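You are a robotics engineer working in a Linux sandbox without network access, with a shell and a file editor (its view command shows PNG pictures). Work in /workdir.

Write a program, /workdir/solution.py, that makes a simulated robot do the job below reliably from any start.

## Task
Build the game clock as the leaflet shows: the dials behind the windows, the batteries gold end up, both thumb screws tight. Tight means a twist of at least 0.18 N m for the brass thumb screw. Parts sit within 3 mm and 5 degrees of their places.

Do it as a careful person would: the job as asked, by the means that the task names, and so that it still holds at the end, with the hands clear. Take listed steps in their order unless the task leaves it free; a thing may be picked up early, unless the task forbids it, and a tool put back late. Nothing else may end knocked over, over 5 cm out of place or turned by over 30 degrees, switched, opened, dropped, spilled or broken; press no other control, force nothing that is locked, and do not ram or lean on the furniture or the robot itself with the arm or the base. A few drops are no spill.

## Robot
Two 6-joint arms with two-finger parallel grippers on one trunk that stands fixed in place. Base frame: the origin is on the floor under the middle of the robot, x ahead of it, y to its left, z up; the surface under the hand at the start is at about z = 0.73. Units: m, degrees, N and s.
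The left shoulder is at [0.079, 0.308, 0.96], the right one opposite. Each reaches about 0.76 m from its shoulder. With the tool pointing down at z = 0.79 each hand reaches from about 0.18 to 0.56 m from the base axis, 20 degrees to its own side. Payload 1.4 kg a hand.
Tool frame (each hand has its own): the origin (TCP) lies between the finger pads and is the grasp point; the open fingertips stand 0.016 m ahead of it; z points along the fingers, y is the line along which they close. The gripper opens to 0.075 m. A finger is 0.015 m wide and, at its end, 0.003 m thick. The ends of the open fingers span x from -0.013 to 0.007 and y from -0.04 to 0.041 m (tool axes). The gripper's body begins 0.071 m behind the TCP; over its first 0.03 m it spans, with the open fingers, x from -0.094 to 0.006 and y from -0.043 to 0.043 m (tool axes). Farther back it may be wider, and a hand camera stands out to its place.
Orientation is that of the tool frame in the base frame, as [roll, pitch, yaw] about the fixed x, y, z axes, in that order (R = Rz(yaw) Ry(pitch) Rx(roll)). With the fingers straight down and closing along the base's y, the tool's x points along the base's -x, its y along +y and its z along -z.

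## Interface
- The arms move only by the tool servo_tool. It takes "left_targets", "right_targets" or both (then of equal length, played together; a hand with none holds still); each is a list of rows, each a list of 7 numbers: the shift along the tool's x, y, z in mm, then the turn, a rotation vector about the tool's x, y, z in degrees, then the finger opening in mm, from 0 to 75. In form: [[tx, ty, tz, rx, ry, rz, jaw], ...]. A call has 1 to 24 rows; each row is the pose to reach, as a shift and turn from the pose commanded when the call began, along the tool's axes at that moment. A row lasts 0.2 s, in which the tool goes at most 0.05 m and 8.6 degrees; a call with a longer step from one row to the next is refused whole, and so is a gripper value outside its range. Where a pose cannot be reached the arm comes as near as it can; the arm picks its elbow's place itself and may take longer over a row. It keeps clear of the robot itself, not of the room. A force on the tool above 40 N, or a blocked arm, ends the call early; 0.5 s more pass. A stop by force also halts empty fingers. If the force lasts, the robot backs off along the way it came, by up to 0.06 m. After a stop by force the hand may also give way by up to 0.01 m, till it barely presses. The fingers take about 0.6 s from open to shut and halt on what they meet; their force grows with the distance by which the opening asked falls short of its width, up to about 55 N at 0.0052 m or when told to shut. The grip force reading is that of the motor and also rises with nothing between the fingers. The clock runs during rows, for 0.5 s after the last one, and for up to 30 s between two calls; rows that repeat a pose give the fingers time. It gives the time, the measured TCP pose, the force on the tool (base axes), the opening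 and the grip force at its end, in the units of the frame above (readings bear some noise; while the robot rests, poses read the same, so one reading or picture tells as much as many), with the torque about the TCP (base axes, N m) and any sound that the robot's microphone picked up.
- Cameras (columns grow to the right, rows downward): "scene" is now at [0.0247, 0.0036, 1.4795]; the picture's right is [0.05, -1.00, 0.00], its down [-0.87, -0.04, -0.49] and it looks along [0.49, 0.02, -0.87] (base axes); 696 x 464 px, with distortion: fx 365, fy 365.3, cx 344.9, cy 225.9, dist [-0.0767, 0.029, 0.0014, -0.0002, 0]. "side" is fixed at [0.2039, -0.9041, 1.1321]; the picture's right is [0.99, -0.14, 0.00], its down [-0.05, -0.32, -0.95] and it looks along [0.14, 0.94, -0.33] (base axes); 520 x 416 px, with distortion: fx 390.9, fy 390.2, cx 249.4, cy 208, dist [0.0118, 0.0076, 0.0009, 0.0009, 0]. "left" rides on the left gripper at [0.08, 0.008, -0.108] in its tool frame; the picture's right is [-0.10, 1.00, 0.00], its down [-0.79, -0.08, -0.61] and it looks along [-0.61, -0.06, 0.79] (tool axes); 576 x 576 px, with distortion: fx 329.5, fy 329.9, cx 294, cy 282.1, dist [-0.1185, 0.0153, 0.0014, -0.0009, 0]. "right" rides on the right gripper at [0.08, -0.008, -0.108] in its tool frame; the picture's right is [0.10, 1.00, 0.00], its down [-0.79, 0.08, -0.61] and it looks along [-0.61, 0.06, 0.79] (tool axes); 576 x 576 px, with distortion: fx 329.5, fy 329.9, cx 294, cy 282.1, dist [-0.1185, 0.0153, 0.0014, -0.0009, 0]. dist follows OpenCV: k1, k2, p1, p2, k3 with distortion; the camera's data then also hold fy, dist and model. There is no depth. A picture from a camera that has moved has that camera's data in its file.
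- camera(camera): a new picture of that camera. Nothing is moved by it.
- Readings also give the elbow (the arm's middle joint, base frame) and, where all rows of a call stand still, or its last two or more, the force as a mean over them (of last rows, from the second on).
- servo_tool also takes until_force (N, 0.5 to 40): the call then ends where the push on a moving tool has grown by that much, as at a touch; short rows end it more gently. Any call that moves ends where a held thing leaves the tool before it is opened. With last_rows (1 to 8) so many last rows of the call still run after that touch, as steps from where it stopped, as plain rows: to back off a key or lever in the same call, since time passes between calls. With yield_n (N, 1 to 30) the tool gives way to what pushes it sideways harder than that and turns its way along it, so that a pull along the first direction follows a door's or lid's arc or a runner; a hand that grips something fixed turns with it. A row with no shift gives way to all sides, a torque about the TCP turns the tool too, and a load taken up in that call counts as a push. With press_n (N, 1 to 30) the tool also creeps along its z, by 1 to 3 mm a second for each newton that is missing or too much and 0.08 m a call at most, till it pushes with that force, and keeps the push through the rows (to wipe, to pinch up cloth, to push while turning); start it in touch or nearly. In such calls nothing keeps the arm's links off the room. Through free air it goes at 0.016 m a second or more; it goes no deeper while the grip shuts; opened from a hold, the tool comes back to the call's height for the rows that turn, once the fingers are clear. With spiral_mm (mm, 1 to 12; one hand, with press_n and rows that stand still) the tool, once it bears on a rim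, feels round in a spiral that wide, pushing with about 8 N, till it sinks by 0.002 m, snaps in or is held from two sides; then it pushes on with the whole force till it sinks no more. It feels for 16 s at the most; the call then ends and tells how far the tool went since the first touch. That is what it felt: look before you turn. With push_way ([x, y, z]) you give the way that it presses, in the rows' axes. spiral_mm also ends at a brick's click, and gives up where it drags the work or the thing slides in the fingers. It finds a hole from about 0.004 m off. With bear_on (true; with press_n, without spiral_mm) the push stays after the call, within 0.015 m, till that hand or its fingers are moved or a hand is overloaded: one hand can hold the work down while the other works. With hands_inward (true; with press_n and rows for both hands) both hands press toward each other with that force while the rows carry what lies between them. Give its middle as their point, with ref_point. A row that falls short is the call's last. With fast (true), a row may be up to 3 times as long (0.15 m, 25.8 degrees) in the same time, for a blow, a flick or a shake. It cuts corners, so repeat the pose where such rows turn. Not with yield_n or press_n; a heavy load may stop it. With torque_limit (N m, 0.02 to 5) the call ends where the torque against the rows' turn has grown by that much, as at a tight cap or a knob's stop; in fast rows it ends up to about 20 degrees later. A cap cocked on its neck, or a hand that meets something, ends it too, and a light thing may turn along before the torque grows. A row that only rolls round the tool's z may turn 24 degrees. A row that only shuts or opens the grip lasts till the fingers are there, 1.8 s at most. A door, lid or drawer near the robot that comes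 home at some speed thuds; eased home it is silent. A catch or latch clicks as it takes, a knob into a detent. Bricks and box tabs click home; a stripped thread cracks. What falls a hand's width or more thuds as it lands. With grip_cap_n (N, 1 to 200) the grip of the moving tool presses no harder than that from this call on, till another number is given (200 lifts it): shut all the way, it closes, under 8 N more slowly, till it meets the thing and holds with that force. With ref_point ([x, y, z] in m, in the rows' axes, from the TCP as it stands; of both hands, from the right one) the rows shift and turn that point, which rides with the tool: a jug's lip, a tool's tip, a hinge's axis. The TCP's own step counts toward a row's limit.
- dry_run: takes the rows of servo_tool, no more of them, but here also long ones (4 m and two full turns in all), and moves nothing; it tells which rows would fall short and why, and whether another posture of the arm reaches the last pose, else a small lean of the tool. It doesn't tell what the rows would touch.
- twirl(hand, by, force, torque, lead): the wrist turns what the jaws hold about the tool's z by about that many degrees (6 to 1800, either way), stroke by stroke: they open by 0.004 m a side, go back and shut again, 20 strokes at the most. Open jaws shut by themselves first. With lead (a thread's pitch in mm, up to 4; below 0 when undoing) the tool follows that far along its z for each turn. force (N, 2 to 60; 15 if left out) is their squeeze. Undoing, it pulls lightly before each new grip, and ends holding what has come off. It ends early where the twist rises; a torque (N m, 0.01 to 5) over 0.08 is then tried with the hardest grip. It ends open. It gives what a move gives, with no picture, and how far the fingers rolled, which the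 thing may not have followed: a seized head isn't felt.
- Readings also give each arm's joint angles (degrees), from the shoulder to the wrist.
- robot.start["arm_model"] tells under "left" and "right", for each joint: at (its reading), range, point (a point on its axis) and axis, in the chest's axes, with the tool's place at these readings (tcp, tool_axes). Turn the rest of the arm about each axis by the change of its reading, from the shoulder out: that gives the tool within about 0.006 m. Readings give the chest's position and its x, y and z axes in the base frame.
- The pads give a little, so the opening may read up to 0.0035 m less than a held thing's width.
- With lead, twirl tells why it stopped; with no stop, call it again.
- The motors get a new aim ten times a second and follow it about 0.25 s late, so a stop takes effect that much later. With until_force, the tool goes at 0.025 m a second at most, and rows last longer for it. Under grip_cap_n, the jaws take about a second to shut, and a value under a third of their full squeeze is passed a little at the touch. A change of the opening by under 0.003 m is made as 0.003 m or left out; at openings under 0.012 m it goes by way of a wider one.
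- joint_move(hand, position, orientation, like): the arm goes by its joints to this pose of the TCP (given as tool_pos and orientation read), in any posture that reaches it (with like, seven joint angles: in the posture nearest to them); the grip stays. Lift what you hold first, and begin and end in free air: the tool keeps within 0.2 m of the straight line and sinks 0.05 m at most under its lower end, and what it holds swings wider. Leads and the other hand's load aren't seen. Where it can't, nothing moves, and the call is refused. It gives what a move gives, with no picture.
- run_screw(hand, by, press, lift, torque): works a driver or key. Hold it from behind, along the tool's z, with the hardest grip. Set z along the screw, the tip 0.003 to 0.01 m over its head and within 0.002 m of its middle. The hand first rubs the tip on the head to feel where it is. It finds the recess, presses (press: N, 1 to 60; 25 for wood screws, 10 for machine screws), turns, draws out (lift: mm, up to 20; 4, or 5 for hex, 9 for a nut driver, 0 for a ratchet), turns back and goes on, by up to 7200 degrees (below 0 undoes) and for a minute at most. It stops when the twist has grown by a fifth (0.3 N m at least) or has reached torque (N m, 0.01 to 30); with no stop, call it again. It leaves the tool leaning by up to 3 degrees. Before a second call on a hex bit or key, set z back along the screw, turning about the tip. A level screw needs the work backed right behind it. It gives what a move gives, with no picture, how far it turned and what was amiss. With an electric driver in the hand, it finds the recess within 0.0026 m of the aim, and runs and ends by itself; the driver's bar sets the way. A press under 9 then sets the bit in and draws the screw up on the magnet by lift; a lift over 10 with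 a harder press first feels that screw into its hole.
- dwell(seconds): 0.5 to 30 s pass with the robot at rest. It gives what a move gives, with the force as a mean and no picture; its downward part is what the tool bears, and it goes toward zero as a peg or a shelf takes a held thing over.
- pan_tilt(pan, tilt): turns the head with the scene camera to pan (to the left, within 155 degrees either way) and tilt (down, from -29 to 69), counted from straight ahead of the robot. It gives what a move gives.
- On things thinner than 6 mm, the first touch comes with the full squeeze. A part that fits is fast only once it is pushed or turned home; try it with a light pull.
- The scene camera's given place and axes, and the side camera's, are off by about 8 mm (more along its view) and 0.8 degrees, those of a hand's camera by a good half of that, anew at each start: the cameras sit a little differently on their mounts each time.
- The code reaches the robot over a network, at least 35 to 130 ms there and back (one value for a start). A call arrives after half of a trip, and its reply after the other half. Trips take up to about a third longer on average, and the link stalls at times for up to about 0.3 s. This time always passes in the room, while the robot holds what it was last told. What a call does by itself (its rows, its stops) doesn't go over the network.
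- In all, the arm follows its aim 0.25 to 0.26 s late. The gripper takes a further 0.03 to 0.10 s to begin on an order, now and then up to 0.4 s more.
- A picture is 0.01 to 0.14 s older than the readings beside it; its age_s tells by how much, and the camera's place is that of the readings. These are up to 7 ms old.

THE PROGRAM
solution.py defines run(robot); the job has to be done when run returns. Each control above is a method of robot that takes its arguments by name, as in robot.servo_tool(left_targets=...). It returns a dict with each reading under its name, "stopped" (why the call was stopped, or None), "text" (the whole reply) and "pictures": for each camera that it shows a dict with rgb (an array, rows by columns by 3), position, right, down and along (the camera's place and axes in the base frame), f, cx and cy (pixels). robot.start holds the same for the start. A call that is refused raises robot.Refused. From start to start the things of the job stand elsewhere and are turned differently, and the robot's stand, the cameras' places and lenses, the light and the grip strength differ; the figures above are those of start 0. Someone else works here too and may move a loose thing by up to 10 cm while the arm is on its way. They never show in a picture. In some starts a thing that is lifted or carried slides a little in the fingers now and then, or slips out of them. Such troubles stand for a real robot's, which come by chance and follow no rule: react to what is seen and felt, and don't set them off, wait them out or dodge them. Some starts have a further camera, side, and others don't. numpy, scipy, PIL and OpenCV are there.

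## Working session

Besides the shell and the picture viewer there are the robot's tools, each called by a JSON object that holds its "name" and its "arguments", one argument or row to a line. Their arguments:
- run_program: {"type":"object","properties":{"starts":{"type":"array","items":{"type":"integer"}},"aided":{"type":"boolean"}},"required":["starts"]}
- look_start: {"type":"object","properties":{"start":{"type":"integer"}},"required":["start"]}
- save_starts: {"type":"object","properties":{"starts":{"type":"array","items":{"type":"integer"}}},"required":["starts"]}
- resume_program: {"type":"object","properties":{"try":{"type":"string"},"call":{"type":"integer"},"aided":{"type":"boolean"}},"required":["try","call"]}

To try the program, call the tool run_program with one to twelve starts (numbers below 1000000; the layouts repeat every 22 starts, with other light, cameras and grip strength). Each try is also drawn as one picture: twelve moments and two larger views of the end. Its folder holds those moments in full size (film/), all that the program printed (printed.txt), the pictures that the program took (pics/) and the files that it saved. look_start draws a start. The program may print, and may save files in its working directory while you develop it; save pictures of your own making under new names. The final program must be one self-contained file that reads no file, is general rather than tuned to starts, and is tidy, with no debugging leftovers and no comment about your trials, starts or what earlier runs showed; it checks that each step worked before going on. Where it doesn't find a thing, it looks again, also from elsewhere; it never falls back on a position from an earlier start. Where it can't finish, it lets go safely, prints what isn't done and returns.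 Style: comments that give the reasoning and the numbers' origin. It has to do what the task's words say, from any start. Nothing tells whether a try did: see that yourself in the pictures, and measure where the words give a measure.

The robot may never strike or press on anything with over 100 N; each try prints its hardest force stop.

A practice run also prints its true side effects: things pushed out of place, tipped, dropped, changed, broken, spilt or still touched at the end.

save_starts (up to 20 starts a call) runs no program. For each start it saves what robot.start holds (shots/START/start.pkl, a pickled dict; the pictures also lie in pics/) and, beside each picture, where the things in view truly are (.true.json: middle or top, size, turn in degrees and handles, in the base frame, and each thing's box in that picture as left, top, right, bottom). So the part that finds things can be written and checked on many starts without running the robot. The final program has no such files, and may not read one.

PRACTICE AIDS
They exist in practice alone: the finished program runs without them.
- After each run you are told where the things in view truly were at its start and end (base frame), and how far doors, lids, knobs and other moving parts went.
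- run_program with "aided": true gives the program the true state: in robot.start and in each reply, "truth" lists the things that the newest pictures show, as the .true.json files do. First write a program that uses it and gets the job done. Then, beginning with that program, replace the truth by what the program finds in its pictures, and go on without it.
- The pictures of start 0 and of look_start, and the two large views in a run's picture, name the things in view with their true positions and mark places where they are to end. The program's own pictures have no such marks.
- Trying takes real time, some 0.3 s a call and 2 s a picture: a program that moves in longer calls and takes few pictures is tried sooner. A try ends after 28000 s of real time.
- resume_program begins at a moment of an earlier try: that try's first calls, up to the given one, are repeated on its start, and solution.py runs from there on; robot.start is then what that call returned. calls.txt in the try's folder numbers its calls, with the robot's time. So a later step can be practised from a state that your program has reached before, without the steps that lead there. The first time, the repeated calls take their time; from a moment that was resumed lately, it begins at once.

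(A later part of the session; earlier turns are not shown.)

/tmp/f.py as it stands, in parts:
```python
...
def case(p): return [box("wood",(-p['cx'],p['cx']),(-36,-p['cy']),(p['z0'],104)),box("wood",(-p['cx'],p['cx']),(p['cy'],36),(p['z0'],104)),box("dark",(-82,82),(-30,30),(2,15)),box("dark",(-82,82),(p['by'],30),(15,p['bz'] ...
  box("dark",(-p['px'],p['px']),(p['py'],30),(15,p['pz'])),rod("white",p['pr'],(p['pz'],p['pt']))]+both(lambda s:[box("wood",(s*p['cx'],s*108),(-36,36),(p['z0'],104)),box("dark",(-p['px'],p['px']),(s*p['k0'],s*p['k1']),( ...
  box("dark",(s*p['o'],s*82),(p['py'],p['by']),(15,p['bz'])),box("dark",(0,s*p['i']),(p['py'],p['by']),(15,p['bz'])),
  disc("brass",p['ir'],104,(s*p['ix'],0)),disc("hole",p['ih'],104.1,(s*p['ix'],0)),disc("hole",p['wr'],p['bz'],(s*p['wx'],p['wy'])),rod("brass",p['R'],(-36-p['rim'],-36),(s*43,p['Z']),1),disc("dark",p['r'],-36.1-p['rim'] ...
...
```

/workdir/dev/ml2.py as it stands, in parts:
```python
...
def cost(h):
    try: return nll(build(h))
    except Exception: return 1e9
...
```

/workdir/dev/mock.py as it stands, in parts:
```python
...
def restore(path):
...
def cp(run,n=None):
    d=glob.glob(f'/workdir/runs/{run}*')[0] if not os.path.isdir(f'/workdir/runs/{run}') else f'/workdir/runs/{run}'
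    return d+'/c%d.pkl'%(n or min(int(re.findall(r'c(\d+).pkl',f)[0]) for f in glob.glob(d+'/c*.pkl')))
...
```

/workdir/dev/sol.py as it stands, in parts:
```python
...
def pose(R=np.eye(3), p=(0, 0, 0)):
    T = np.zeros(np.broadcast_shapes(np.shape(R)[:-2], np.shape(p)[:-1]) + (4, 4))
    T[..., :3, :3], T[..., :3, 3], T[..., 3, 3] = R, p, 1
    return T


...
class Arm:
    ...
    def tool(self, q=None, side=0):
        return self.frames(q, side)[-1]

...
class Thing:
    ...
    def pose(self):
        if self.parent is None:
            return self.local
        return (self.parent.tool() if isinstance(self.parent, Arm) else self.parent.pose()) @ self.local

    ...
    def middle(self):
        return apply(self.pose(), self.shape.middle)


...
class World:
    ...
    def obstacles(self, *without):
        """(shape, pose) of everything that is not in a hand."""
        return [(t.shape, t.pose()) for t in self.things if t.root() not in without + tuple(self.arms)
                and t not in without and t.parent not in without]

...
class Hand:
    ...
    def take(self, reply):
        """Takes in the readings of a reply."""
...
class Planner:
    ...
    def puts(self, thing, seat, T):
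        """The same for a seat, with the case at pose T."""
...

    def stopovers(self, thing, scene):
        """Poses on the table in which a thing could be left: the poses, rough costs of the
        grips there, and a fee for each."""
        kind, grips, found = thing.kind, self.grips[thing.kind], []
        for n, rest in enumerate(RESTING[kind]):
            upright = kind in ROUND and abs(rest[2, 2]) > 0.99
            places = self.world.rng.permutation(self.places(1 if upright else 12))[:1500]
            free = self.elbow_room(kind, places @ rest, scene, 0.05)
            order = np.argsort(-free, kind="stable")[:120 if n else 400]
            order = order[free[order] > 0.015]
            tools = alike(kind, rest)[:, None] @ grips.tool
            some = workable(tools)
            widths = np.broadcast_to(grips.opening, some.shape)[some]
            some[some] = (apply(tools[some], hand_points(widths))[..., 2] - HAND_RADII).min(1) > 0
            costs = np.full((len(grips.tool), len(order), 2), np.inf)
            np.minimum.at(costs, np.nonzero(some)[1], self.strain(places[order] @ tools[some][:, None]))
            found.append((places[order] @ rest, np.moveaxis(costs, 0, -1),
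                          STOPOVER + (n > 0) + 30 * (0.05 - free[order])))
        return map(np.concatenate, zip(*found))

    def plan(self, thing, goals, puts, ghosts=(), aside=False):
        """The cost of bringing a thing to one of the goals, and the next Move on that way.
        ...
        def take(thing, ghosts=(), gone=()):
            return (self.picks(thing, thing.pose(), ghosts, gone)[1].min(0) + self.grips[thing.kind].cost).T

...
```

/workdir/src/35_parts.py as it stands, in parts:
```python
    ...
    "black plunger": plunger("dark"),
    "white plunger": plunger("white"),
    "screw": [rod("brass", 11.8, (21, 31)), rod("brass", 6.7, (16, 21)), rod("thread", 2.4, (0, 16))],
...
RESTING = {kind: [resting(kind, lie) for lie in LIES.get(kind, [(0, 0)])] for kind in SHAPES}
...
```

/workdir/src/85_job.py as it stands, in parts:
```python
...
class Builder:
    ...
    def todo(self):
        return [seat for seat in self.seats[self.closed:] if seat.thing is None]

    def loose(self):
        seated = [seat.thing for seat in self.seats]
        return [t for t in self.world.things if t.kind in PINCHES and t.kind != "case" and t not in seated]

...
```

View /workdir/v/a.png

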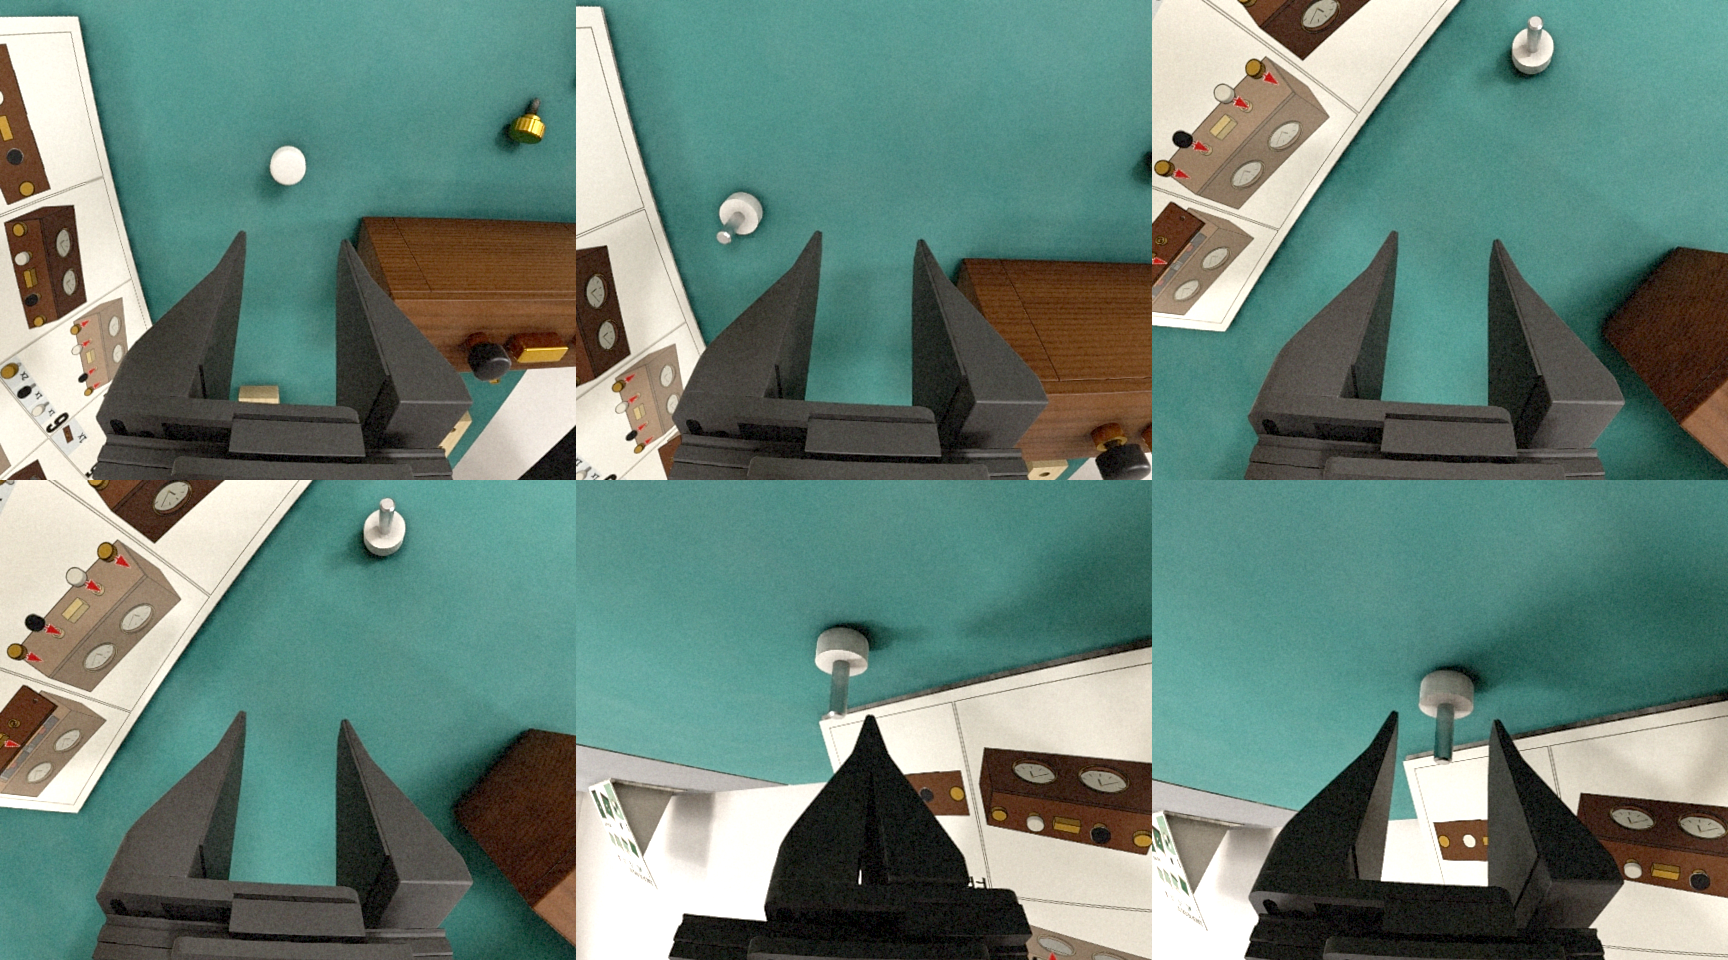

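```bash
cd /workdir/dev; cat > t3.py <<'E'
from mock import *
for c in (363,383,429):
    b=restore(cp('044_start183',c));p=b.planner
    seat=b.todo()[0]
    for t in b.loose():
        if t.kind!=seat.kind: continue
        g=p.grips[t.kind]
        starts,picks=p.picks(t,t.pose());take=picks.min(0)+g.cost
        print(c,t.kind,t.belief,np.round(t.middle()*1000),'takes',[(h,k,round(take[h,k],1)) for h,k in zip(*np.nonzero(np.isfinite(take)))])
        for k in set(np.nonzero(np.isfinite(take))[1]): print('  ',k,'z',np.round(g.tool[k][:3,2],2),'y',np.round(g.tool[k][:3,1],2),np.round(g.tool[k][:3,3]*1000))
        poses,rough,fees=p.stopovers(t,b.world.obstacles(t))
        print('  stopovers',len(poses),[(k,np.isfinite(rough[:,:,k]).any(1).sum()) for k in set(np.nonzero(np.isfinite(take))[1])])
        print('  plan',p.plan(t,*p.puts(t,seat,b.world.case.pose()))[0])
print(RESTING['white plunger'])
g=p.grips['white plunger']
for k in range(len(g.tool)): print(k,'z',np.round(g.tool[k][:3,2],2),'y',np.round(g.tool[k][:3,1],2),'x',np.round(g.tool[k][:3,0],2),g.cost[k])
E
python t3.py; cat ../src/35_parts.py | sed -n 60,115p
```

```text
363 white plunger 4 [ 637. -207.  749.] takes [(np.int64(1), np.int64(7), np.float64(1.5))]
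   7 z [0.5  0.   0.87] y [0. 1. 0.] [-7.  0. 21.]
  stopovers 760 [(np.int64(7), np.int64(120))]
  plan inf
363 white plunger 1 [708.  69. 739.] takes []
  stopovers 760 []
  plan inf
383 white plunger 4 [ 636. -208.  749.] takes []
  stopovers 760 []
  plan inf
383 white plunger 1 [708.  69. 739.] takes []
  stopovers 760 []
  plan inf
429 white plunger 4 [ 628. -234.  749.] takes [(np.int64(1), np.int64(5), np.float64(1.3)), (np.int64(1), np.int64(7), np.float64(1.2))]
   5 z [0.34 0.   0.94] y [0. 1. 0.] [-5.  0. 20.]
   7 z [0.5  0.   0.87] y [0. 1. 0.] [-7.  0. 21.]
  stopovers 760 [(np.int64(5), np.int64(120)), (np.int64(7), np.int64(120))]
  plan inf
[array([[ 1.,  0.,  0., -0.],
       [ 0.,  1.,  0., -0.],
       [ 0.,  0.,  1., -0.],
       [ 0.,  0.,  0.,  1.]]), array([[ 1.  ,  0.  ,  0.  ,  0.  ],
       [ 0.  ,  0.  , -1.  ,  0.02],
       [ 0.  ,  1.  ,  0.  ,  0.01],
       [ 0.  ,  0.  ,  0.  ,  1.  ]]), array([[ 1.  ,  0.  ,  0.  ,  0.  ],
       [ 0.  ,  0.28, -0.96,  0.02],
       [ 0.  ,  0.96,  0.28,  0.  ],
       [ 0.  ,  0.  ,  0.  ,  1.  ]]), array([[ 1.  ,  0.  ,  0.  ,  0.  ],
       [ 0.  , -1.  , -0.  ,  0.  ],
       [ 0.  ,  0.  , -1.  ,  0.04],
       [ 0.  ,  0.  ,  0.  ,  1.  ]])]
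0 z [0. 0. 1.] y [0. 1. 0.] x [ 1.  0. -0.] 0.0
1 z [0. 0. 1.] y [0. 1. 0.] x [ 1.  0. -0.] 0.5
2 z [0.17 0.   0.98] y [0. 1. 0.] x [ 0.98  0.   -0.17] 0.0
3 z [0.17 0.   0.98] y [0. 1. 0.] x [ 0.98  0.   -0.17] 0.5
4 z [0.34 0.   0.94] y [0. 1. 0.] x [ 0.94  0.   -0.34] 0.0
5 z [0.34 0.   0.94] y [0. 1. 0.] x [ 0.94  0.   -0.34] 0.5
6 z [0.5  0.   0.87] y [0. 1. 0.] x [ 0.87  0.   -0.5 ] 0.0
7 z [0.5  0.   0.87] y [0. 1. 0.] x [ 0.87  0.   -0.5 ] 0.5
8 z [0.64 0.   0.77] y [0. 1. 0.] x [ 0.77  0.   -0.64] 0.0
9 z [0.64 0.   0.77] y [0. 1. 0.] x [ 0.77  0.   -0.64] 0.5
10 z [0.77 0.   0.64] y [0. 1. 0.] x [ 0.64  0.   -0.77] 0.0
11 z [0.77 0.   0.64] y [0. 1. 0.] x [ 0.64  0.   -0.77] 0.5
12 z [0.87 0.   0.5 ] y [0. 1. 0.] x [ 0.5   0.   -0.87] 0.0
13 z [0.87 0.   0.5 ] y [0. 1. 0.] x [ 0.5   0.   -0.87] 0.5
14 z [0.94 0.   0.34] y [0. 1. 0.] x [ 0.34  0.   -0.94] 0.0
15 z [0.94 0.   0.34] y [0. 1. 0.] x [ 0.34  0.   -0.94] 0.5
16 z [0.98 0.   0.17] y [0. 1. 0.] x [ 0.17  0.   -0.98] 0.0
17 z [0.98 0.   0.17] y [0. 1. 0.] x [ 0.17  0.   -0.98] 0.5
18 z [ 1.  0. -0.] y [0. 1. 0.] x [-0.  0. -1.] 0.0
19 z [ 1.  0. -0.] y [0. 1. 0.] x [-0.  0. -1.] 0.5
20 z [ 0.98  0.   -0.17] y [0. 1. 0.] x [-0.17  0.   -0.98] 0.0
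21 z [ 0.98  0.   -0.17] y [0. 1. 0.] x [-0.17  0.   -0.98] 0.5
22 z [ 0.94  0.   -0.34] y [0. 1. 0.] x [-0.34  0.   -0.94] 0.0
23 z [ 0.94  0.   -0.34] y [0. 1. 0.] x [-0.34  0.   -0.94] 0.5
24 z [ 0.87  0.   -0.5 ] y [0. 1. 0.] x [-0.5   0.   -0.87] 0.0
25 z [ 0.87  0.   -0.5 ] y [0. 1. 0.] x [-0.5   0.   -0.87] 0.5
26 z [ 0.77  0.   -0.64] y [0. 1. 0.] x [-0.64  0.   -0.77] 0.0
27 z [ 0.77  0.   -0.64] y [0. 1. 0.] x [-0.64  0.   -0.77] 0.5
28 z [ 0.64  0.   -0.77] y [0. 1. 0.] x [-0.77  0.   -0.64] 0.0
29 z [ 0.64  0.   -0.77] y [0. 1. 0.] x [-0.77  0.   -0.64] 0.5
30 z [ 0.5   0.   -0.87] y [0. 1. 0.] x [-0.87  0.   -0.5 ] 0.0
31 z [ 0.5   0.   -0.87] y [0. 1. 0.] x [-0.87  0.   -0.5 ] 0.5
32 z [ 0.34  0.   -0.94] y [0. 1. 0.] x [-0.94  0.   -0.34] 0.0
33 z [ 0.34  0.   -0.94] y [0. 1. 0.] x [-0.94  0.   -0.34] 0.5
34 z [ 0.17  0.   -0.98] y [0. 1. 0.] x [-0.98  0.   -0.17] 0.0
35 z [ 0.17  0.   -0.98] y [0. 1. 0.] x [-0.98  0.   -0.17] 0.5
36 z [ 0.  0. -1.] y [0. 1. 0.] x [-1.  0.  0.] 0.0
37 z [ 0.  0. -1.] y [0. 1. 0.] x [-1.  0.  0.] 0.5
38 z [-0.17  0.   -0.98] y [0. 1. 0.] x [-0.98  0.    0.17] 1.5
39 z [-0.17  0.   -0.98] y [0. 1. 0.] x [-0.98  0.    0.17] 2.0
40 z [-0.34  0.   -0.94] y [0. 1. 0.] x [-0.94  0.    0.34] 1.5
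41 z [-0.34  0.   -0.94] y [0. 1. 0.] x [-0.94  0.    0.34] 2.0
42 z [-0.5   0.   -0.87] y [0. 1. 0.] x [-0.87  0.    0.5 ] 1.5
43 z [-0.5   0.   -0.87] y [0. 1. 0.] x [-0.87  0.    0.5 ] 2.0
44 z [-0.64  0.   -0.77] y [0. 1. 0.] x [-0.77  0.    0.64] 1.5
45 z [-0.64  0.   -0.77] y [0. 1. 0.] x [-0.77  0.    0.64] 2.0
46 z [-0.77  0.   -0.64] y [0. 1. 0.] x [-0.64  0.    0.77] 1.5
47 z [-0.77  0.   -0.64] y [0. 1. 0.] x [-0.64  0.    0.77] 2.0
48 z [-0.87  0.   -0.5 ] y [0. 1. 0.] x [-0.5   0.    0.87] 0.0
49 z [-0.87  0.   -0.5 ] y [0. 1. 0.] x [-0.5   0.    0.87] 0.5
50 z [-0.94  0.   -0.34] y [0. 1. 0.] x [-0.34  0.    0.94] 0.0
51 z [-0.94  0.   -0.34] y [0. 1. 0.] x [-0.34  0.    0.94] 0.5
52 z [-0.98  0.   -0.17] y [0. 1. 0.] x [-0.17  0.    0.98] 0.0
53 z [-0.98  0.   -0.17] y [0. 1. 0.] x [-0.17  0.    0.98] 0.5
54 z [-1.  0. -0.] y [0. 1. 0.] x [-0.  0.  1.] 0.0
55 z [-1.  0. -0.] y [0. 1. 0.] x [-0.  0.  1.] 0.5
56 z [-0.98  0.    0.17] y [0. 1. 0.] x [0.17 0.   0.98] 0.0
57 z [-0.98  0.    0.17] y [0. 1. 0.] x [0.17 0.   0.98] 0.5
58 z [-0.94  0.    0.34] y [0. 1. 0.] x [0.34 0.   0.94] 0.0
59 z [-0.94  0.    0.34] y [0. 1. 0.] x [0.34 0.   0.94] 0.5
60 z [-0.87  0.    0.5 ] y [0. 1. 0.] x [0.5  0.   0.87] 0.0
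61 z [-0.87  0.    0.5 ] y [0. 1. 0.] x [0.5  0.   0.87] 0.5
62 z [-0.77  0.    0.64] y [0. 1. 0.] x [0.64 0.   0.77] 0.0
63 z [-0.77  0.    0.64] y [0. 1. 0.] x [0.64 0.   0.77] 0.5
64 z [-0.64  0.    0.77] y [0. 1. 0.] x [0.77 0.   0.64] 0.0
65 z [-0.64  0.    0.77] y [0. 1. 0.] x [0.77 0.   0.64] 0.5
66 z [-0.5   0.    0.87] y [0. 1. 0.] x [0.87 0.   0.5 ] 0.0
67 z [-0.5   0.    0.87] y [0. 1. 0.] x [0.87 0.   0.5 ] 0.5
68 z [-0.34  0.    0.94] y [0. 1. 0.] x [0.94 0.   0.34] 0.0
69 z [-0.34  0.    0.94] y [0. 1. 0.] x [0.94 0.   0.34] 0.5
70 z [-0.17  0.    0.98] y [0. 1. 0.] x [0.98 0.   0.17] 0.0
71 z [-0.17  0.    0.98] y [0. 1. 0.] x [0.98 0.   0.17] 0.5
72 z [ 0.82  0.   -0.57] y [0. 1. 0.] x [-0.57  0.   -0.82] 0.0
73 z [ 0.82  0.   -0.57] y [0. 1. 0.] x [-0.57  0.   -0.82] 0.5
74 z [-0.82  0.   -0.57] y [0. 1. 0.] x [-0.57  0.    0.82] 1.5
75 z [-0.82  0.   -0.57] y [0. 1. 0.] x [-0.57  0.    0.82] 2.0
76 z [0.77 0.64 0.  ] y [0. 0. 1.] x [-0.64  0.77  0.  ] 5.5
77 z [0.64 0.77 0.  ] y [0. 0. 1.] x [-0.77  0.64  0.  ] 5.5
78 z [0.5  0.87 0.  ] y [0. 0. 1.] x [-0.87  0.5   0.  ] 5.0
79 z [0.5  0.87 0.  ] y [0. 0. 1.] x [-0.87  0.5   0.  ] 5.5
80 z [0.34 0.94 0.  ] y [0. 0. 1.] x [-0.94  0.34  0.  ] 5.0
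81 z [0.34 0.94 0.  ] y [0. 0. 1.] x [-0.94  0.34  0.  ] 5.5
82 z [0.17 0.98 0.  ] y [0. 0. 1.] x [-0.98  0.17  0.  ] 5.0
83 z [0.17 0.98 0.  ] y [0. 0. 1.] x [-0.98  0.17  0.  ] 5.5
84 z [0. 1. 0.] y [0. 0. 1.] x [-1.  0.  0.] 5.0
85 z [0. 1. 0.] y [0. 0. 1.] x [-1.  0.  0.] 5.5
86 z [-0.17  0.98  0.  ] y [0. 0. 1.] x [-0.98 -0.17  0.  ] 5.0
87 z [-0.17  0.98  0.  ] y [0. 0. 1.] x [-0.98 -0.17  0.  ] 5.5
88 z [-0.34  0.94  0.  ] y [0. 0. 1.] x [-0.94 -0.34  0.  ] 5.0
89 z [-0.34  0.94  0.  ] y [0. 0. 1.] x [-0.94 -0.34  0.  ] 5.5
90 z [-0.5   0.87  0.  ] y [0. 0. 1.] x [-0.87 -0.5   0.  ] 5.0
91 z [-0.5   0.87  0.  ] y [0. 0. 1.] x [-0.87 -0.5   0.  ] 5.5
92 z [-0.64  0.77  0.  ] y [0. 0. 1.] x [-0.77 -0.64  0.  ] 5.5
93 z [-0.77  0.64  0.  ] y [0. 0. 1.] x [-0.64 -0.77  0.  ] 5.5
94 z [-0.82  0.57  0.  ] y [0. 0. 1.] x [-0.57 -0.82  0.  ] 5.5
95 z [-0.77  0.64  0.  ] y [ 0.  0. -1.] x [0.64 0.77 0.  ] 5.5
96 z [-0.64  0.77  0.  ] y [ 0.  0. -1.] x [0.77 0.64 0.  ] 5.5
97 z [-0.5   0.87  0.  ] y [ 0.  0. -1.] x [0.87 0.5  0.  ] 5.0
98 z [-0.5   0.87  0.  ] y [ 0.  0. -1.] x [0.87 0.5  0.  ] 5.5
99 z [-0.34  0.94  0.  ] y [ 0.  0. -1.] x [0.94 0.34 0.  ] 5.0
100 z [-0.34  0.94  0.  ] y [ 0.  0. -1.] x [0.94 0.34 0.  ] 5.5
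101 z [-0.17  0.98  0.  ] y [ 0.  0. -1.] x [0.98 0.17 0.  ] 5.0
102 z [-0.17  0.98  0.  ] y [ 0.  0. -1.] x [0.98 0.17 0.  ] 5.5
103 z [0. 1. 0.] y [ 0.  0. -1.] x [1. 0. 0.] 5.0
104 z [0. 1. 0.] y [ 0.  0. -1.] x [1. 0. 0.] 5.5
105 z [0.17 0.98 0.  ] y [ 0.  0. -1.] x [ 0.98 -0.17  0.  ] 5.0
106 z [0.17 0.98 0.  ] y [ 0.  0. -1.] x [ 0.98 -0.17  0.  ] 5.5
107 z [0.34 0.94 0.  ] y [ 0.  0. -1.] x [ 0.94 -0.34  0.  ] 5.0
108 z [0.34 0.94 0.  ] y [ 0.  0. -1.] x [ 0.94 -0.34  0.  ] 5.5
109 z [0.5  0.87 0.  ] y [ 0.  0. -1.] x [ 0.87 -0.5   0.  ] 5.0
110 z [0.5  0.87 0.  ] y [ 0.  0. -1.] x [ 0.87 -0.5   0.  ] 5.5
111 z [0.64 0.77 0.  ] y [ 0.  0. -1.] x [ 0.77 -0.64  0.  ] 5.5
112 z [0.77 0.64 0.  ] y [ 0.  0. -1.] x [ 0.64 -0.77  0.  ] 5.5
113 z [0.82 0.57 0.  ] y [ 0.  0. -1.] x [ 0.57 -0.82  0.  ] 5.5

# The colour by which each kind is first noticed, large and sure kinds before small ones.
SIGNS = {"wood": ("case", "closed case", "top"), "pine": ("pane holder", "holder", "rocker rest"),
         "red": ("movement",), "orange": ("rocker",), "blue": ("battery",), "brass": ("screw", "battery"),
         "white": ("white plunger",), "dark": ("black plunger",)}

# How things can lie: turned about their x and y by so many degrees. A screw or a plunger on
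# its side rests on its head like a wheel, or leans on that and on its tip.
LIES = {"movement": ((0, 0), (90, 0), (-90, 0), (0, 90), (0, -90)),
        "battery": ((0, 0), (90, 0)), "rocker": ((0, 0), (90, 0)),
        "black plunger": ((0, 0), (90, 0), (74, 0), (180, 0)), "white plunger": ((0, 0), (90, 0), (74, 0), (180, 0)),
        "screw": ((66, 0), (90, 0), (180, 0))}


def alike(kind, T):
    """The poses in which a part at T is just the same."""
    if kind in ROUND:
        # Counted from the one whose y is level, the line along which a lying part is gripped.
        level = T @ pose(about(Z, np.arctan2(T[2, 1], T[2, 0]) * (abs(T[2, 2]) < 0.999)))
        return level @ pose(about(Z, np.arange(24) * 15 * DEG))
    if kind == "rocker":
        over = pose(about(X, np.pi), 8 * MM * Z)
        return T @ np.array([np.eye(4), HALF_TURN, over, HALF_TURN @ over])
    return T @ np.array([np.eye(4), HALF_TURN][:1 + (kind in ("pane", "top"))])


def like(kind, T, wanted):
    """Of the poses that are like T, the one that is turned most nearly as the wanted one."""
    if kind in ROUND:
        return pose(swing(wanted[:3, 2], T[:3, 2]) @ wanted[:3, :3], T[:3, 3])
    poses = alike(kind, T)
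    return poses[norm(gap(poses, wanted)[:, 3:]).argmin()]


def end_for_end(shape, T):
    """The pose of a screw or plunger with its head in the same place, and its stem the other way."""
    head = apply(T, shape.centre[0])
    return pose(p=head) @ HALF_TURN @ pose(p=-head) @ T


def level_stem(shape, T):
    return shape in STEMMED and abs(T[2, 2]) < 0.5


def resting(kind, lie):
    """The pose of a part that lies so on z = 0, with its middle over the origin."""
    shape, R = SHAPES[kind], about(Y, lie[1] * DEG) @ about(X, lie[0] * DEG)
    lowest = (shape.body @ R[2]).min() if any(lie) else 0
    return pose(R, -(R @ shape.middle) * (1, 1, 0) - lowest * Z)


RESTING = {kind: [resting(kind, lie) for lie in LIES.get(kind, [(0, 0)])] for kind in SHAPES}

# The least and the most that a blob of such a colour covers (square mm).
SIZES = {"wood": (3000, 90000), "pine": (1200, 50000), "red": (40, 900), "orange": (300, 4000),
         "blue": (30, 1800), "brass": (120, 1600), "white": (180, 1800), "dark": (180, 1800)}
```

```bash
cd /workdir/dev; cat > t3.py <<'E'
from mock import *
for c in (429,):
    b=restore(cp('044_start183',c));p=b.planner
    seat=b.todo()[0]
    for t in b.loose():
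        if t.kind!=seat.kind: continue
        g=p.grips[t.kind]
        starts,picks=p.picks(t,t.pose());take=picks.min(0)+g.cost
        poses,rough,fees=p.stopovers(t,b.world.obstacles(t))
        for a,e in ((0,400),(400,520),(520,640),(640,760)):
            print(np.round(poses[a][:3,2],2),[int(k) for k in np.nonzero(np.isfinite(rough[a:e]).any((0,1)))[0]])
        goals,puts=p.puts(t,seat,b.world.case.pose());onward=puts.min(0)
        print('puts',np.nonzero(np.isfinite(onward).any(0))[0])
        for _ in range(3):
            rest = fees + (rough + g.cost + onward).min((1, 2))
            onward = np.minimum(onward, (rough + rest[:, None, None]).min(0))
            print([rest[a:e].min().round(1) for a,e in ((0,400),(400,520),(520,640),(640,760))])
        total = (take + rough).min((1, 2)) + rest
        for i in np.argsort(total)[:12]:
            stops,there=p.picks(t,poses[i]);print(i,total[i].round(1),np.round(poses[i][:3,3],2),(take+there).min(),(there+g.cost+onward).min(),np.nonzero(np.isfinite(there).any((0,1)))[0])
E
python t3.py
```

```text
[0. 0. 1.] [24, 25, 26, 27, 28, 29, 30, 31, 32, 33, 34, 35, 36, 37, 38, 39, 40, 41, 42, 43, 44, 45, 46, 47, 72, 73]
[-0.5  -0.87  0.  ] [8, 9, 10, 11, 12, 13, 14, 15, 16, 17, 18, 19, 20, 21, 22, 23, 24, 25, 26, 27, 44, 45, 46, 47, 48, 49, 50, 51, 52, 53, 54, 55, 56, 57, 58, 59, 60, 61, 62, 63, 72, 73, 74, 75, 76, 77, 78, 79, 80, 81, 82, 83, 84, 85, 86, 87, 88, 89, 90, 91, 92, 93, 94, 95, 96, 97, 98, 99, 100, 101, 102, 103, 104, 105, 106, 107, 108, 109, 110, 111, 112, 113]
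[0.83 0.48 0.28] [12, 13, 14, 15, 16, 17, 18, 19, 20, 21, 22, 23, 24, 25, 26, 27, 28, 29, 40, 41, 42, 43, 44, 45, 46, 47, 48, 49, 50, 51, 52, 53, 54, 55, 56, 57, 58, 59, 72, 73, 74, 75, 76, 77, 78, 79, 80, 81, 82, 83, 84, 85, 86, 87, 88, 89, 90, 91, 92, 93, 94, 95, 96, 97, 98, 99, 100, 101, 102, 103, 104, 105, 106, 107, 108, 109, 110, 111, 112, 113]
[ 0. -0. -1.] [0, 1, 3, 5, 7, 69, 71]
puts [22 23 24 25 26 27 28 29 30 31 32 33 34 35 36 37 38 39 40 41 42 43 44 45 46 47 48 49 50 51 72 73 74 75]
[np.float64(4.0), np.float64(6.2), np.float64(5.8), np.float64(inf)]
[np.float64(4.0), np.float64(6.2), np.float64(5.8), np.float64(inf)]
[np.float64(4.0), np.float64(6.2), np.float64(5.8), np.float64(inf)]
0 inf [0.38 0.44 0.73] inf 0.20307319869393547 [24 25 26 27 28 29 30 31 32 33 34 35 36 37 38 39 40 41 42 43 44 45 46 47 72 73]
1 inf [0.48 0.2  0.73] inf 0.20307319869393547 [24 25 26 27 28 29 30 31 32 33 34 35 36 37 38 39 40 41 42 43 44 45 46 47 72 73]
2 inf [ 0.6  -0.28  0.73] inf 0.44480122123770827 [24 25 26 27 28 29 30 31 38 39 40 41 42 43 44 45 46 47 72 73]
3 inf [0.4  0.16 0.73] inf 0.20307319869393547 [24 25 26 27 28 29 30 31 32 33 34 35 36 37 38 39 40 41 42 43 44 45 46 47 72 73]
4 inf [ 0.46 -0.36  0.73] inf 0.00035677679326402733 [24 25 26 27 28 29 30 31 32 33 34 35 36 37 38 39 40 41 42 43 44 45 46 47 72 73]
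5 inf [ 0.52 -0.36  0.73] inf 0.00035677679326402733 [24 25 26 27 28 29 30 31 32 33 34 35 36 37 38 39 40 41 42 43 44 45 46 47 72 73]
6 inf [ 0.46 -0.28  0.73] inf 0.00035677679326402733 [24 25 26 27 28 29 30 31 32 33 34 35 36 37 38 39 40 41 42 43 44 45 46 47 72 73]
7 inf [0.52 0.   0.73] inf 0.19788764099079484 [24 25 26 27 28 29 30 31 32 33 38 39 40 41 42 43 44 45 46 47 72 73]
8 inf [0.48 0.18 0.73] inf 0.20307319869393547 [24 25 26 27 28 29 30 31 32 33 34 35 36 37 38 39 40 41 42 43 44 45 46 47 72 73]
9 inf [ 0.44 -0.3   0.73] inf 0.00035677679326402733 [24 25 26 27 28 29 30 31 32 33 34 35 36 37 38 39 40 41 42 43 44 45 46 47 72 73]
10 inf [0.48 0.02 0.73] inf 0.19788764099079484 [24 25 26 27 28 29 30 31 32 33 34 35 36 37 38 39 40 41 42 43 44 45 46 47 72 73]
11 inf [ 0.56 -0.48  0.73] inf 0.19788764099079484 [24 25 26 27 28 29 30 31 32 33 36 37 38 39 40 41 42 43 44 45 46 47 72 73]
```

```bash
cd /workdir; sed -n 1,59p src/35_parts.py; cat dev/ed.py
```

```text
# ---------------------------------------------------------------------------------- parts
# Drawings in mm, measured in close pictures. Each part stands upright on z = 0, with x along
# it; windows and dials face -y.

def both(make):
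    return make(-1) + make(1)


def plunger(colour):
    """The head's rims are rounded, so its outline shows a little smaller than it is."""
    return [rod(colour, 11.8, (27, 38.5)), rod("stem", 3.6, (0, 27))]


def windows():
    return both(lambda s: [rod("bezel", 30.5, (-37, -36), (s * 43, 48.2), 1),
                           disc("steel", 27.6, -37, (s * 43, 48.2), 1)])


def fittings(level):
    """Handle, bushes and screw holes on the top's face, which lies at this level. The brass
    shows its colour only from above; its sides mirror the wood."""
    return [box("steel", (-16.5, 16.5), (-6.5, 6.5), (level, level + 16.4)),
            box("brass", (-16.5, 16.5), (-6.5, 6.5), (level + 16.4, level + 16.6))] + both(
        lambda s: [rod("steel", 8.1, (level, level + 8.1), (s * 43, 0)),
                   rod("brass", 8.1, (level + 8.1, level + 8.3), (s * 43, 0)),
                   disc("hole", 4, level + 8.3, (s * 43, 0)), disc("hole", 3.6, level, (s * 95, 0))])


DRAWINGS = {
    "case": [box("wood", (-82, 82), (-36, -30), (2, 104)), box("wood", (-82, 82), (30, 36), (2, 104)),
             box("dark", (-82, 82), (-30, 30), (2.5, 16)), box("dark", (-82, 82), (5.5, 30), (16, 74)),
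             box("dark", (-10.4, 10.4), (-26, 5.5), (16, 74)), box("dark", (-6, 6), (-26, 30), (74, 92)),
             rod("steel", 1.7, (92, 102))] + windows()
    + both(lambda s: [box("wood", (s * 82, s * 108), (-36, 36), (2, 104)),
                      box("dark", (s * 75.6, s * 82), (-26, 5.5), (16, 74)),
                      box("dark", (-6, 6), (s * 7, s * 9.3), (92, 96.5)),
                      disc("brass", 5.7, 104, (s * 95, 0)), disc("hole", 2.7, 104.1, (s * 95, 0)),
                      disc("hole", 7.3, 74, (s * 43, 19.3))]),
    "closed case": [box("wood", (-108, 108), (-36, 36), (2, 110.4))] + windows() + fittings(110.4),
    "pane": [box("glass", (-81, 81), (-1.5, 1.5), (0, 86))],
    "movement": [box("dark", (-32, 32), (-14.6, 14.8), (0, 64)),
                 box("white", (-32, 32), (-14.8, -14.6), (0, 64)), box("red", (-6.9, 6.9), (5, 14.8), (64, 76))],
    "battery": [rod("blue", 6.8, (0, 34.7)), rod("brass", 6.8, (34.7, 48.7)), rod("white", 2.6, (48.7, 50))],
    "rocker": [box("orange", (-55, 55), (-6.1, 6.1), (0, 8)), disc("hole", 2.2, 8), disc("hole", 2.2, 0)],
    "top": [box("wood", (-108, 108), (-36, 36), (6, 12.4))] + fittings(12.4)
    + both(lambda s: [box("wood", (s * 72, s * 80), (-28, 28), (0, 6))]),
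    "black plunger": plunger("dark"),
    "white plunger": plunger("white"),
    "screw": [rod("brass", 11.8, (21, 31)), rod("brass", 6.7, (16, 21)), rod("thread", 2.4, (0, 16))],
    "holder": [box("pine", (-80, 80), (-25, 25), (0, 22))],
    "rocker rest": [box("pine", (-50, 50), (-20, 20), (0, 2))]
    + both(lambda s: [box("pine", (s * 36, s * 44), (-20, 20), (2, 12))]),
    "pane holder": [box("pine", (-95, 95), (-25, 25), (0, 20)),
                    box("slot", (-82, 82), (-2, 2), (19.9, 20.1), solid=False)],
}
SHAPES = {kind: Shape(pieces) for kind, pieces in DRAWINGS.items()}
ROUND = ("battery", "black plunger", "white plunger", "screw")
STEMMED = [SHAPES[kind] for kind in ROUND[1:]]  # their first piece is the head, the last the stem
HALF_TURN = pose(about(Z, np.pi))
import glob
def _f(f): return glob.glob('/workdir/src/'+f+'*')[0] if '/' not in f else f
def sub(f,a,b,n=1):
    f=_f(f)
    s=open(f).read(); assert s.count(a)>=1,(f,a); open(f,'w').write(s.replace(a,b,n))
def between(f,a,b,new):
    """replaces from a up to (not including) b; b=None: to the end"""
    f=_f(f)
    s=open(f).read(); i=s.index(a); j=s.index(b,i+1) if b else len(s); open(f,'w').write(s[:i]+new+s[j:])
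```

```bash
cd /workdir/dev; sed -n '/the pane (part 1)/,$p' ../runs/044_start185/log.txt | cut -c1-150 | head -60; sed -n '/the pane (part 1)/,/the movement/p' ../runs/044_start189/log.txt | cut -c1-150 | head -90
```

```text
== the pane (part 1) | call 101 look 26 t 204 cpu 39
pane left cost 8.2 0 tilt 60/60 skew 22 t 162.6
  anchor [-0.9, -2.7, -0.2, 0.2, -0.0, -0.2]
  look 0 False True [0.0, 0.0, 0.0, 0.0, 0.0, 0.0]
  look 1 False False [-0.0, -0.2, 0.1, 0.0, 0.0, 0.0]
  look 2 False False [-0.0, -0.2, 0.1, 0.0, -0.0, 0.0]
  miss [3.3, 2.6, 1.3, -0.3, 0.3, 0.6]
  miss [0.1, -1.1, 0.9, 0.0, 0.0, -0.3]
  width 1.9 of 3.0, 60 N
  hold True False case False [0.2, 0.2, 0.2, 0.2, -0.0, 0.2]
  hold True False case False [-1.4, 0.1, -0.4, 0.1, 0.6, 0.0]
  hold False False case True [0.0, -0.0, 0.0, -0.0, -0.0, -0.0]
  hold True False case True [-1.0, -0.0, -0.2, 0.0, 0.5, -0.0]
  peck 0 mouth 92.0 drop 23.4 [0.4, 2.5, 90.7, 0.1, -0.1, 0.2]
  peck 1 mouth 92.0 drop 23.4 [0.6, 1.8, 90.1, 0.4, -0.4, 0.1]
  hold True False case True [-0.5, -0.0, 0.1, 0.0, 0.4, 0.0]
  peck 2 mouth 92.0 drop 23.4 [0.1, 1.2, 89.4, 0.2, -0.2, 0.2]
  peck 3 mouth 92.0 drop 23.4 [0.3, 1.7, 88.4, 0.6, -0.3, -0.0]
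  peck 4 mouth 92.0 drop 23.4 [3.0, -0.3, 89.6, 0.2, -1.2, 0.4]
  peck 5 mouth 92.0 drop 23.4 [-2.0, 0.8, 88.4, 0.8, -0.1, -0.1]
  hold True False case True [-1.1, 0.0, 0.0, 0.0, 0.7, 0.0]
  peck 6 mouth 92.0 drop 23.4 [-0.1, 2.0, 87.9, 0.6, -0.2, 0.0]
  peck 7 mouth 92.0 drop 23.4 [-1.2, 0.9, 87.6, 0.6, -0.4, 0.5]
  peck 8 mouth 92.0 drop 23.4 [-0.2, 1.2, 86.7, 0.4, -0.0, 0.7]
  peck 9 mouth 92.0 drop 23.4 [-0.7, 1.1, 86.0, 1.0, -0.4, 0.3]
  hold True False case False [-1.8, -0.0, -0.0, 0.0, 1.2, 0.0]
  peck 10 mouth 92.0 drop 23.4 [1.7, 0.9, 86.5, 1.1, -0.6, 0.2]
  peck 11 mouth 92.0 drop 23.4 [0.3, 1.0, 85.9, 0.8, -0.3, -0.5]
  peck 12 mouth 92.0 drop 23.4 [0.5, 0.9, 84.8, 1.3, -0.7, -0.0]
  peck 13 mouth 92.0 drop 23.4 [0.3, 0.4, 83.6, 1.0, -0.1, 0.2]
  hold True False case False [-2.0, -0.0, -0.0, 0.0, 1.4, 0.0]
  peck 14 mouth 92.0 drop 23.4 [0.2, 2.6, 85.7, 1.4, -0.8, 0.8]
  peck 15 mouth 92.0 drop 23.4 [-0.9, 1.1, 85.1, 2.2, -0.3, 0.2]
  peck 16 mouth 92.0 drop 23.4 [0.5, 0.6, 84.5, 1.5, -0.2, -0.2]
  peck 17 mouth 92.0 drop 23.4 [-1.4, 1.4, 84.5, 2.0, -0.5, -0.4]
  hold True False case True [-2.3, -0.0, -0.2, -0.0, 1.5, 0.1]
  peck 18 mouth 92.0 drop 23.4 [1.1, -0.4, 86.2, 1.9, -0.5, -0.5]
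  peck 19 mouth 92.0 drop 23.4 [-0.8, -0.4, 85.4, 1.1, -0.1, 0.2]
  peck 20 mouth 92.0 drop 23.4 [-1.3, 0.5, 85.0, 1.6, -0.5, 0.9]
  peck 21 mouth 92.0 drop 23.4 [1.5, 0.0, 84.0, 1.8, -0.1, 0.6]
  hold True False case True [-1.9, -0.0, 0.0, 0.0, 1.3, -0.0]
  peck 22 mouth 92.0 drop 23.4 [-0.8, 0.3, 85.9, 1.6, -0.8, 0.6]
  peck 23 mouth 92.0 drop 23.4 [0.2, -0.8, 85.4, 1.8, -0.5, -0.3]
  peck 24 mouth 92.0 drop 23.4 [2.0, -0.3, 85.1, 1.3, -0.4, -0.5]
  peck 25 mouth 92.0 drop 23.4 [-2.9, -0.4, 84.9, 1.7, -0.4, -0.1]
  hold True False case False [-2.3, -0.0, 0.1, -0.0, 1.7, 0.0]
  peck 26 mouth 92.0 drop 23.4 [2.6, 0.1, 86.0, 1.7, -0.5, 0.8]
  peck 27 mouth 92.0 drop 23.4 [-1.0, 0.3, 85.4, 1.2, -0.2, 0.9]
Trouble: a move is out of the left arm's reach.
== the pane (part 1) | call 167 look 40 t 328 cpu 54
Trouble: there is no way to bring the pane to its place.
== putting down the pane | call 167 look 40 t 328 cpu 55
Traceback (most recent call last):
  File "/workdir/dev/rig.py", line 49, in g
    try: f(*a)
         ~^^^^
  File "/workdir/dev/rig.py", line 58, in whole
    b=begin(robot);b.attempt(b.survey);inventory(b);b.build();b.finish();checkpoint(b,'end')
                                                    ~~~~~~~^^
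  File "/workdir/dev/sol.py", line 3005, in build
== the pane (part 1) | call 139 look 36 t 274 cpu 52
pane left cost 5.4 0 tilt 50/50 skew 22 t 274.3
  look 0 False True [-0.0, -0.0, -0.0, -0.0, -0.0, 0.0]
  look 1 False False [-0.0, -0.0, 0.0, 0.0, -0.0, 0.0]
  look 2 False False [-0.0, -0.0, 0.0, 0.0, -0.0, 0.0]
  miss [1.2, -0.4, 1.6, 0.2, 0.0, -0.1]
  miss [0.5, -1.3, -1.3, 0.5, -0.1, -0.5]
  width 2.2 of 3.0, 54 N
  hold True False case False [1.6, 0.1, 0.3, -0.1, -0.9, 0.3]
  hold True False case True [0.4, -0.2, -0.1, -0.1, -0.1, 0.0]
  hold True False case True [0.3, -0.0, -0.1, -0.0, -0.1, 0.0]
  peck 0 mouth 92.0 drop 23.4 [-1.6, 1.4, 85.6, 0.1, 0.1, -0.1]
  peck 1 mouth 92.0 drop 23.4 [-3.4, 2.8, 78.8, 0.0, 0.9, 0.0]
  peck 2 mouth 92.0 drop 23.4 [-3.8, 4.6, 78.5, 0.3, 1.3, -0.1]
  peck 3 mouth 92.0 drop 23.4 [-3.6, 2.9, 79.0, 0.7, 0.8, 0.1]
  hold True False case True [0.5, -0.3, -0.3, -0.2, -0.2, 0.1]
  peck 4 mouth 92.0 drop 23.4 [-2.8, 2.4, 78.7, 1.1, 0.9, 0.3]
  peck 5 mouth 92.0 drop 23.4 [-1.8, 1.3, 78.5, 1.2, 0.9, 0.3]
  peck 6 mouth 92.0 drop 23.4 [-2.1, 1.5, 78.5, 0.9, 1.1, 0.0]
  peck 7 mouth 92.0 drop 23.4 [-1.6, -0.3, 77.2, 0.9, 1.2, 0.2]
  hold True False case True [0.7, 0.1, 0.3, 0.1, -0.6, -0.0]
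  peck 8 mouth 92.0 drop 23.4 [-1.0, 0.3, 77.1, 0.8, 1.2, 0.5]
  peck 9 mouth 92.0 drop 23.4 [-1.0, 0.1, 77.9, 1.0, 1.2, 0.6]
  peck 10 mouth 92.0 drop 23.4 [-0.7, 0.7, 78.7, 1.3, 1.4, 0.9]
  peck 11 mouth 92.0 drop 23.4 [-1.3, 0.7, 79.1, 1.1, 1.3, 0.7]
  hold True False case True [0.3, -0.0, -0.1, -0.0, -0.2, -0.0]
  peck 12 mouth 92.0 drop 23.4 [-0.6, 0.7, 78.5, 1.2, 1.7, 0.0]
  peck 13 mouth 92.0 drop 23.4 [-0.3, 1.0, 78.4, 1.0, 1.4, 0.4]
  peck 14 mouth 92.0 drop 23.4 [-1.2, -0.8, 77.8, 1.1, 1.5, 0.4]
  peck 15 mouth 92.0 drop 23.4 [0.2, 0.6, 78.8, 1.3, 1.7, 1.0]
  hold True False case True [-0.3, 0.1, 0.1, 0.0, 0.1, -0.1]
  peck 16 mouth 92.0 drop 23.4 [-0.7, 1.9, 78.9, 1.2, 1.6, 0.9]
  peck 17 mouth 92.0 drop 23.4 [-1.3, -0.8, 79.1, 1.2, 1.9, 1.0]
  peck 18 mouth 92.0 drop 23.4 [-0.4, 0.3, 80.0, 1.2, 2.0, 0.6]
  peck 19 mouth 92.0 drop 23.4 [-0.9, -1.2, 80.2, 1.1, 1.5, 0.3]
  hold True False case True [0.3, 0.1, 0.2, 0.1, 0.1, 0.1]
  peck 20 mouth 92.0 drop 23.4 [0.4, 0.6, 81.4, 1.5, 1.8, 0.3]
  peck 21 mouth 92.0 drop 23.4 [1.0, 1.1, 79.7, 1.1, 1.4, 0.7]
  hold True False case True [-0.2, 0.0, 0.1, 0.0, 0.3, -0.0]
  peck 22 mouth 92.0 drop 23.4 [-1.1, -0.7, 79.1, 1.3, 1.3, 1.1]
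  peck 23 mouth 92.0 drop 23.4 [0.6, 0.7, 80.1, 1.5, 1.9, 1.3]
  hold True False case True [-0.1, -0.0, -0.0, 0.0, 0.1, -0.0]
  peck 24 mouth 92.0 drop 23.4 [-0.9, -0.1, 79.5, 0.9, 1.7, 0.8]
  peck 25 mouth 92.0 drop 23.4 [-0.6, -1.8, 80.6, 1.4, 2.1, 0.5]
  peck 26 mouth 92.0 drop 23.4 [0.8, 0.7, 80.2, 1.3, 1.8, 0.3]
  peck 27 mouth 92.0 drop 23.4 [-0.3, -1.9, 78.3, 1.1, 1.4, 0.4]
  hold True False case True [0.3, 0.0, 0.0, 0.0, -0.1, 0.0]
  peck 28 mouth 92.0 drop 23.4 [1.1, 0.9, 79.3, 1.5, 1.9, 1.3]
  peck 29 mouth 92.0 drop 23.4 [1.1, 1.6, 79.3, 1.3, 1.6, 1.3]
  peck 30 mouth 92.0 drop 23.4 [0.2, -1.5, 77.5, 1.3, 1.3, 0.7]
  hold True False case True [0.1, 0.0, -0.0, 0.0, 0.0, 0.0]
  peck 31 mouth 92.0 drop 23.4 [1.2, 1.3, 78.8, 1.7, 1.8, 0.3]
  hold True False case True [-0.2, -0.0, 0.2, 0.0, 0.2, -0.0]
  peck 32 mouth 92.0 drop 23.4 [-0.6, -0.8, 76.8, 0.7, 1.3, -0.2]
  hold True False case True [0.0, 0.0, 0.1, 0.0, 0.0, 0.1]
  peck 33 mouth 92.0 drop 23.4 [0.6, 1.3, 77.7, 2.0, 1.8, 0.3]
  peck 34 mouth 92.0 drop 23.4 [0.8, 1.7, 79.0, 1.2, 1.4, 0.9]
  peck 35 mouth 92.0 drop 23.4 [-0.1, -0.3, 76.2, 1.4, 1.0, 0.9]
  hold True False case True [-0.6, -0.0, -0.0, 0.0, 0.1, -0.1]
  peck 36 mouth 92.0 drop 23.4 [1.0, 0.4, 76.8, 1.3, 1.7, 0.9]
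  peck 37 mouth 92.0 drop 23.4 [0.1, -1.1, 74.6, 0.9, 1.1, 0.3]
  hold True False case True [0.6, 0.1, -0.1, 0.0, -0.1, 0.1]
  peck 38 mouth 92.0 drop 23.4 [-0.2, -0.0, 77.2, 1.6, 1.4, -0.5]
  peck 39 mouth 92.0 drop 23.4 [1.1, 0.7, 76.3, 1.2, 1.2, -0.0]
  hold True False case True [-0.1, -0.0, 0.1, -0.0, 0.1, 0.0]
Trouble: the pane does not go in.
  anchor [-2.3, 0.4, 0.2, -0.1, 0.0, 0.1]
  anchor [0.4, -2.0, 1.5, 0.2, 0.1, -0.1]
== the pane (part 1) | call 221 look 57 t 419 cpu 66
pane left cost 2.7 0 tilt 16/50 skew 0 t 409.7
  hold True False case True [-0.1, -0.0, 0.0, -0.0, 0.0, -0.0]
  hold True False case True [0.1, -0.0, -0.1, -0.0, -0.0, 0.0]
  peck 0 mouth 92.0 drop 23.4 [0.1, 0.7, 85.0, -0.0, -0.1, 0.1]
  peck 1 mouth 92.0 drop 23.4 [-0.3, -0.2, 69.2, -0.1, -0.1, 0.1]
  peck 2 mouth 92.0 drop 23.4 [-0.3, -0.0, 54.2, -0.2, 0.1, -0.2]
  peck 3 mouth 92.0 drop 23.4 [-0.1, 0.1, 37.5, -0.0, 0.0, -0.0]
  peck 4 mouth 92.0 drop 23.4 [0.2, 0.4, 21.5, 0.1, 0.1, 0.0]
  hold False True case True [-0.0, 0.0, -0.0, 0.0, 0.0, -0.0]
  depth [0.3, 0.2, 21.6, 0.0, 0.1, -0.0]
  seated True True 3 [0.2, 0.1, 0.1, 0.2, -0.2, 0.0]
== the movement (part 2) | call 238 look 61 t 454 cpu 71
```

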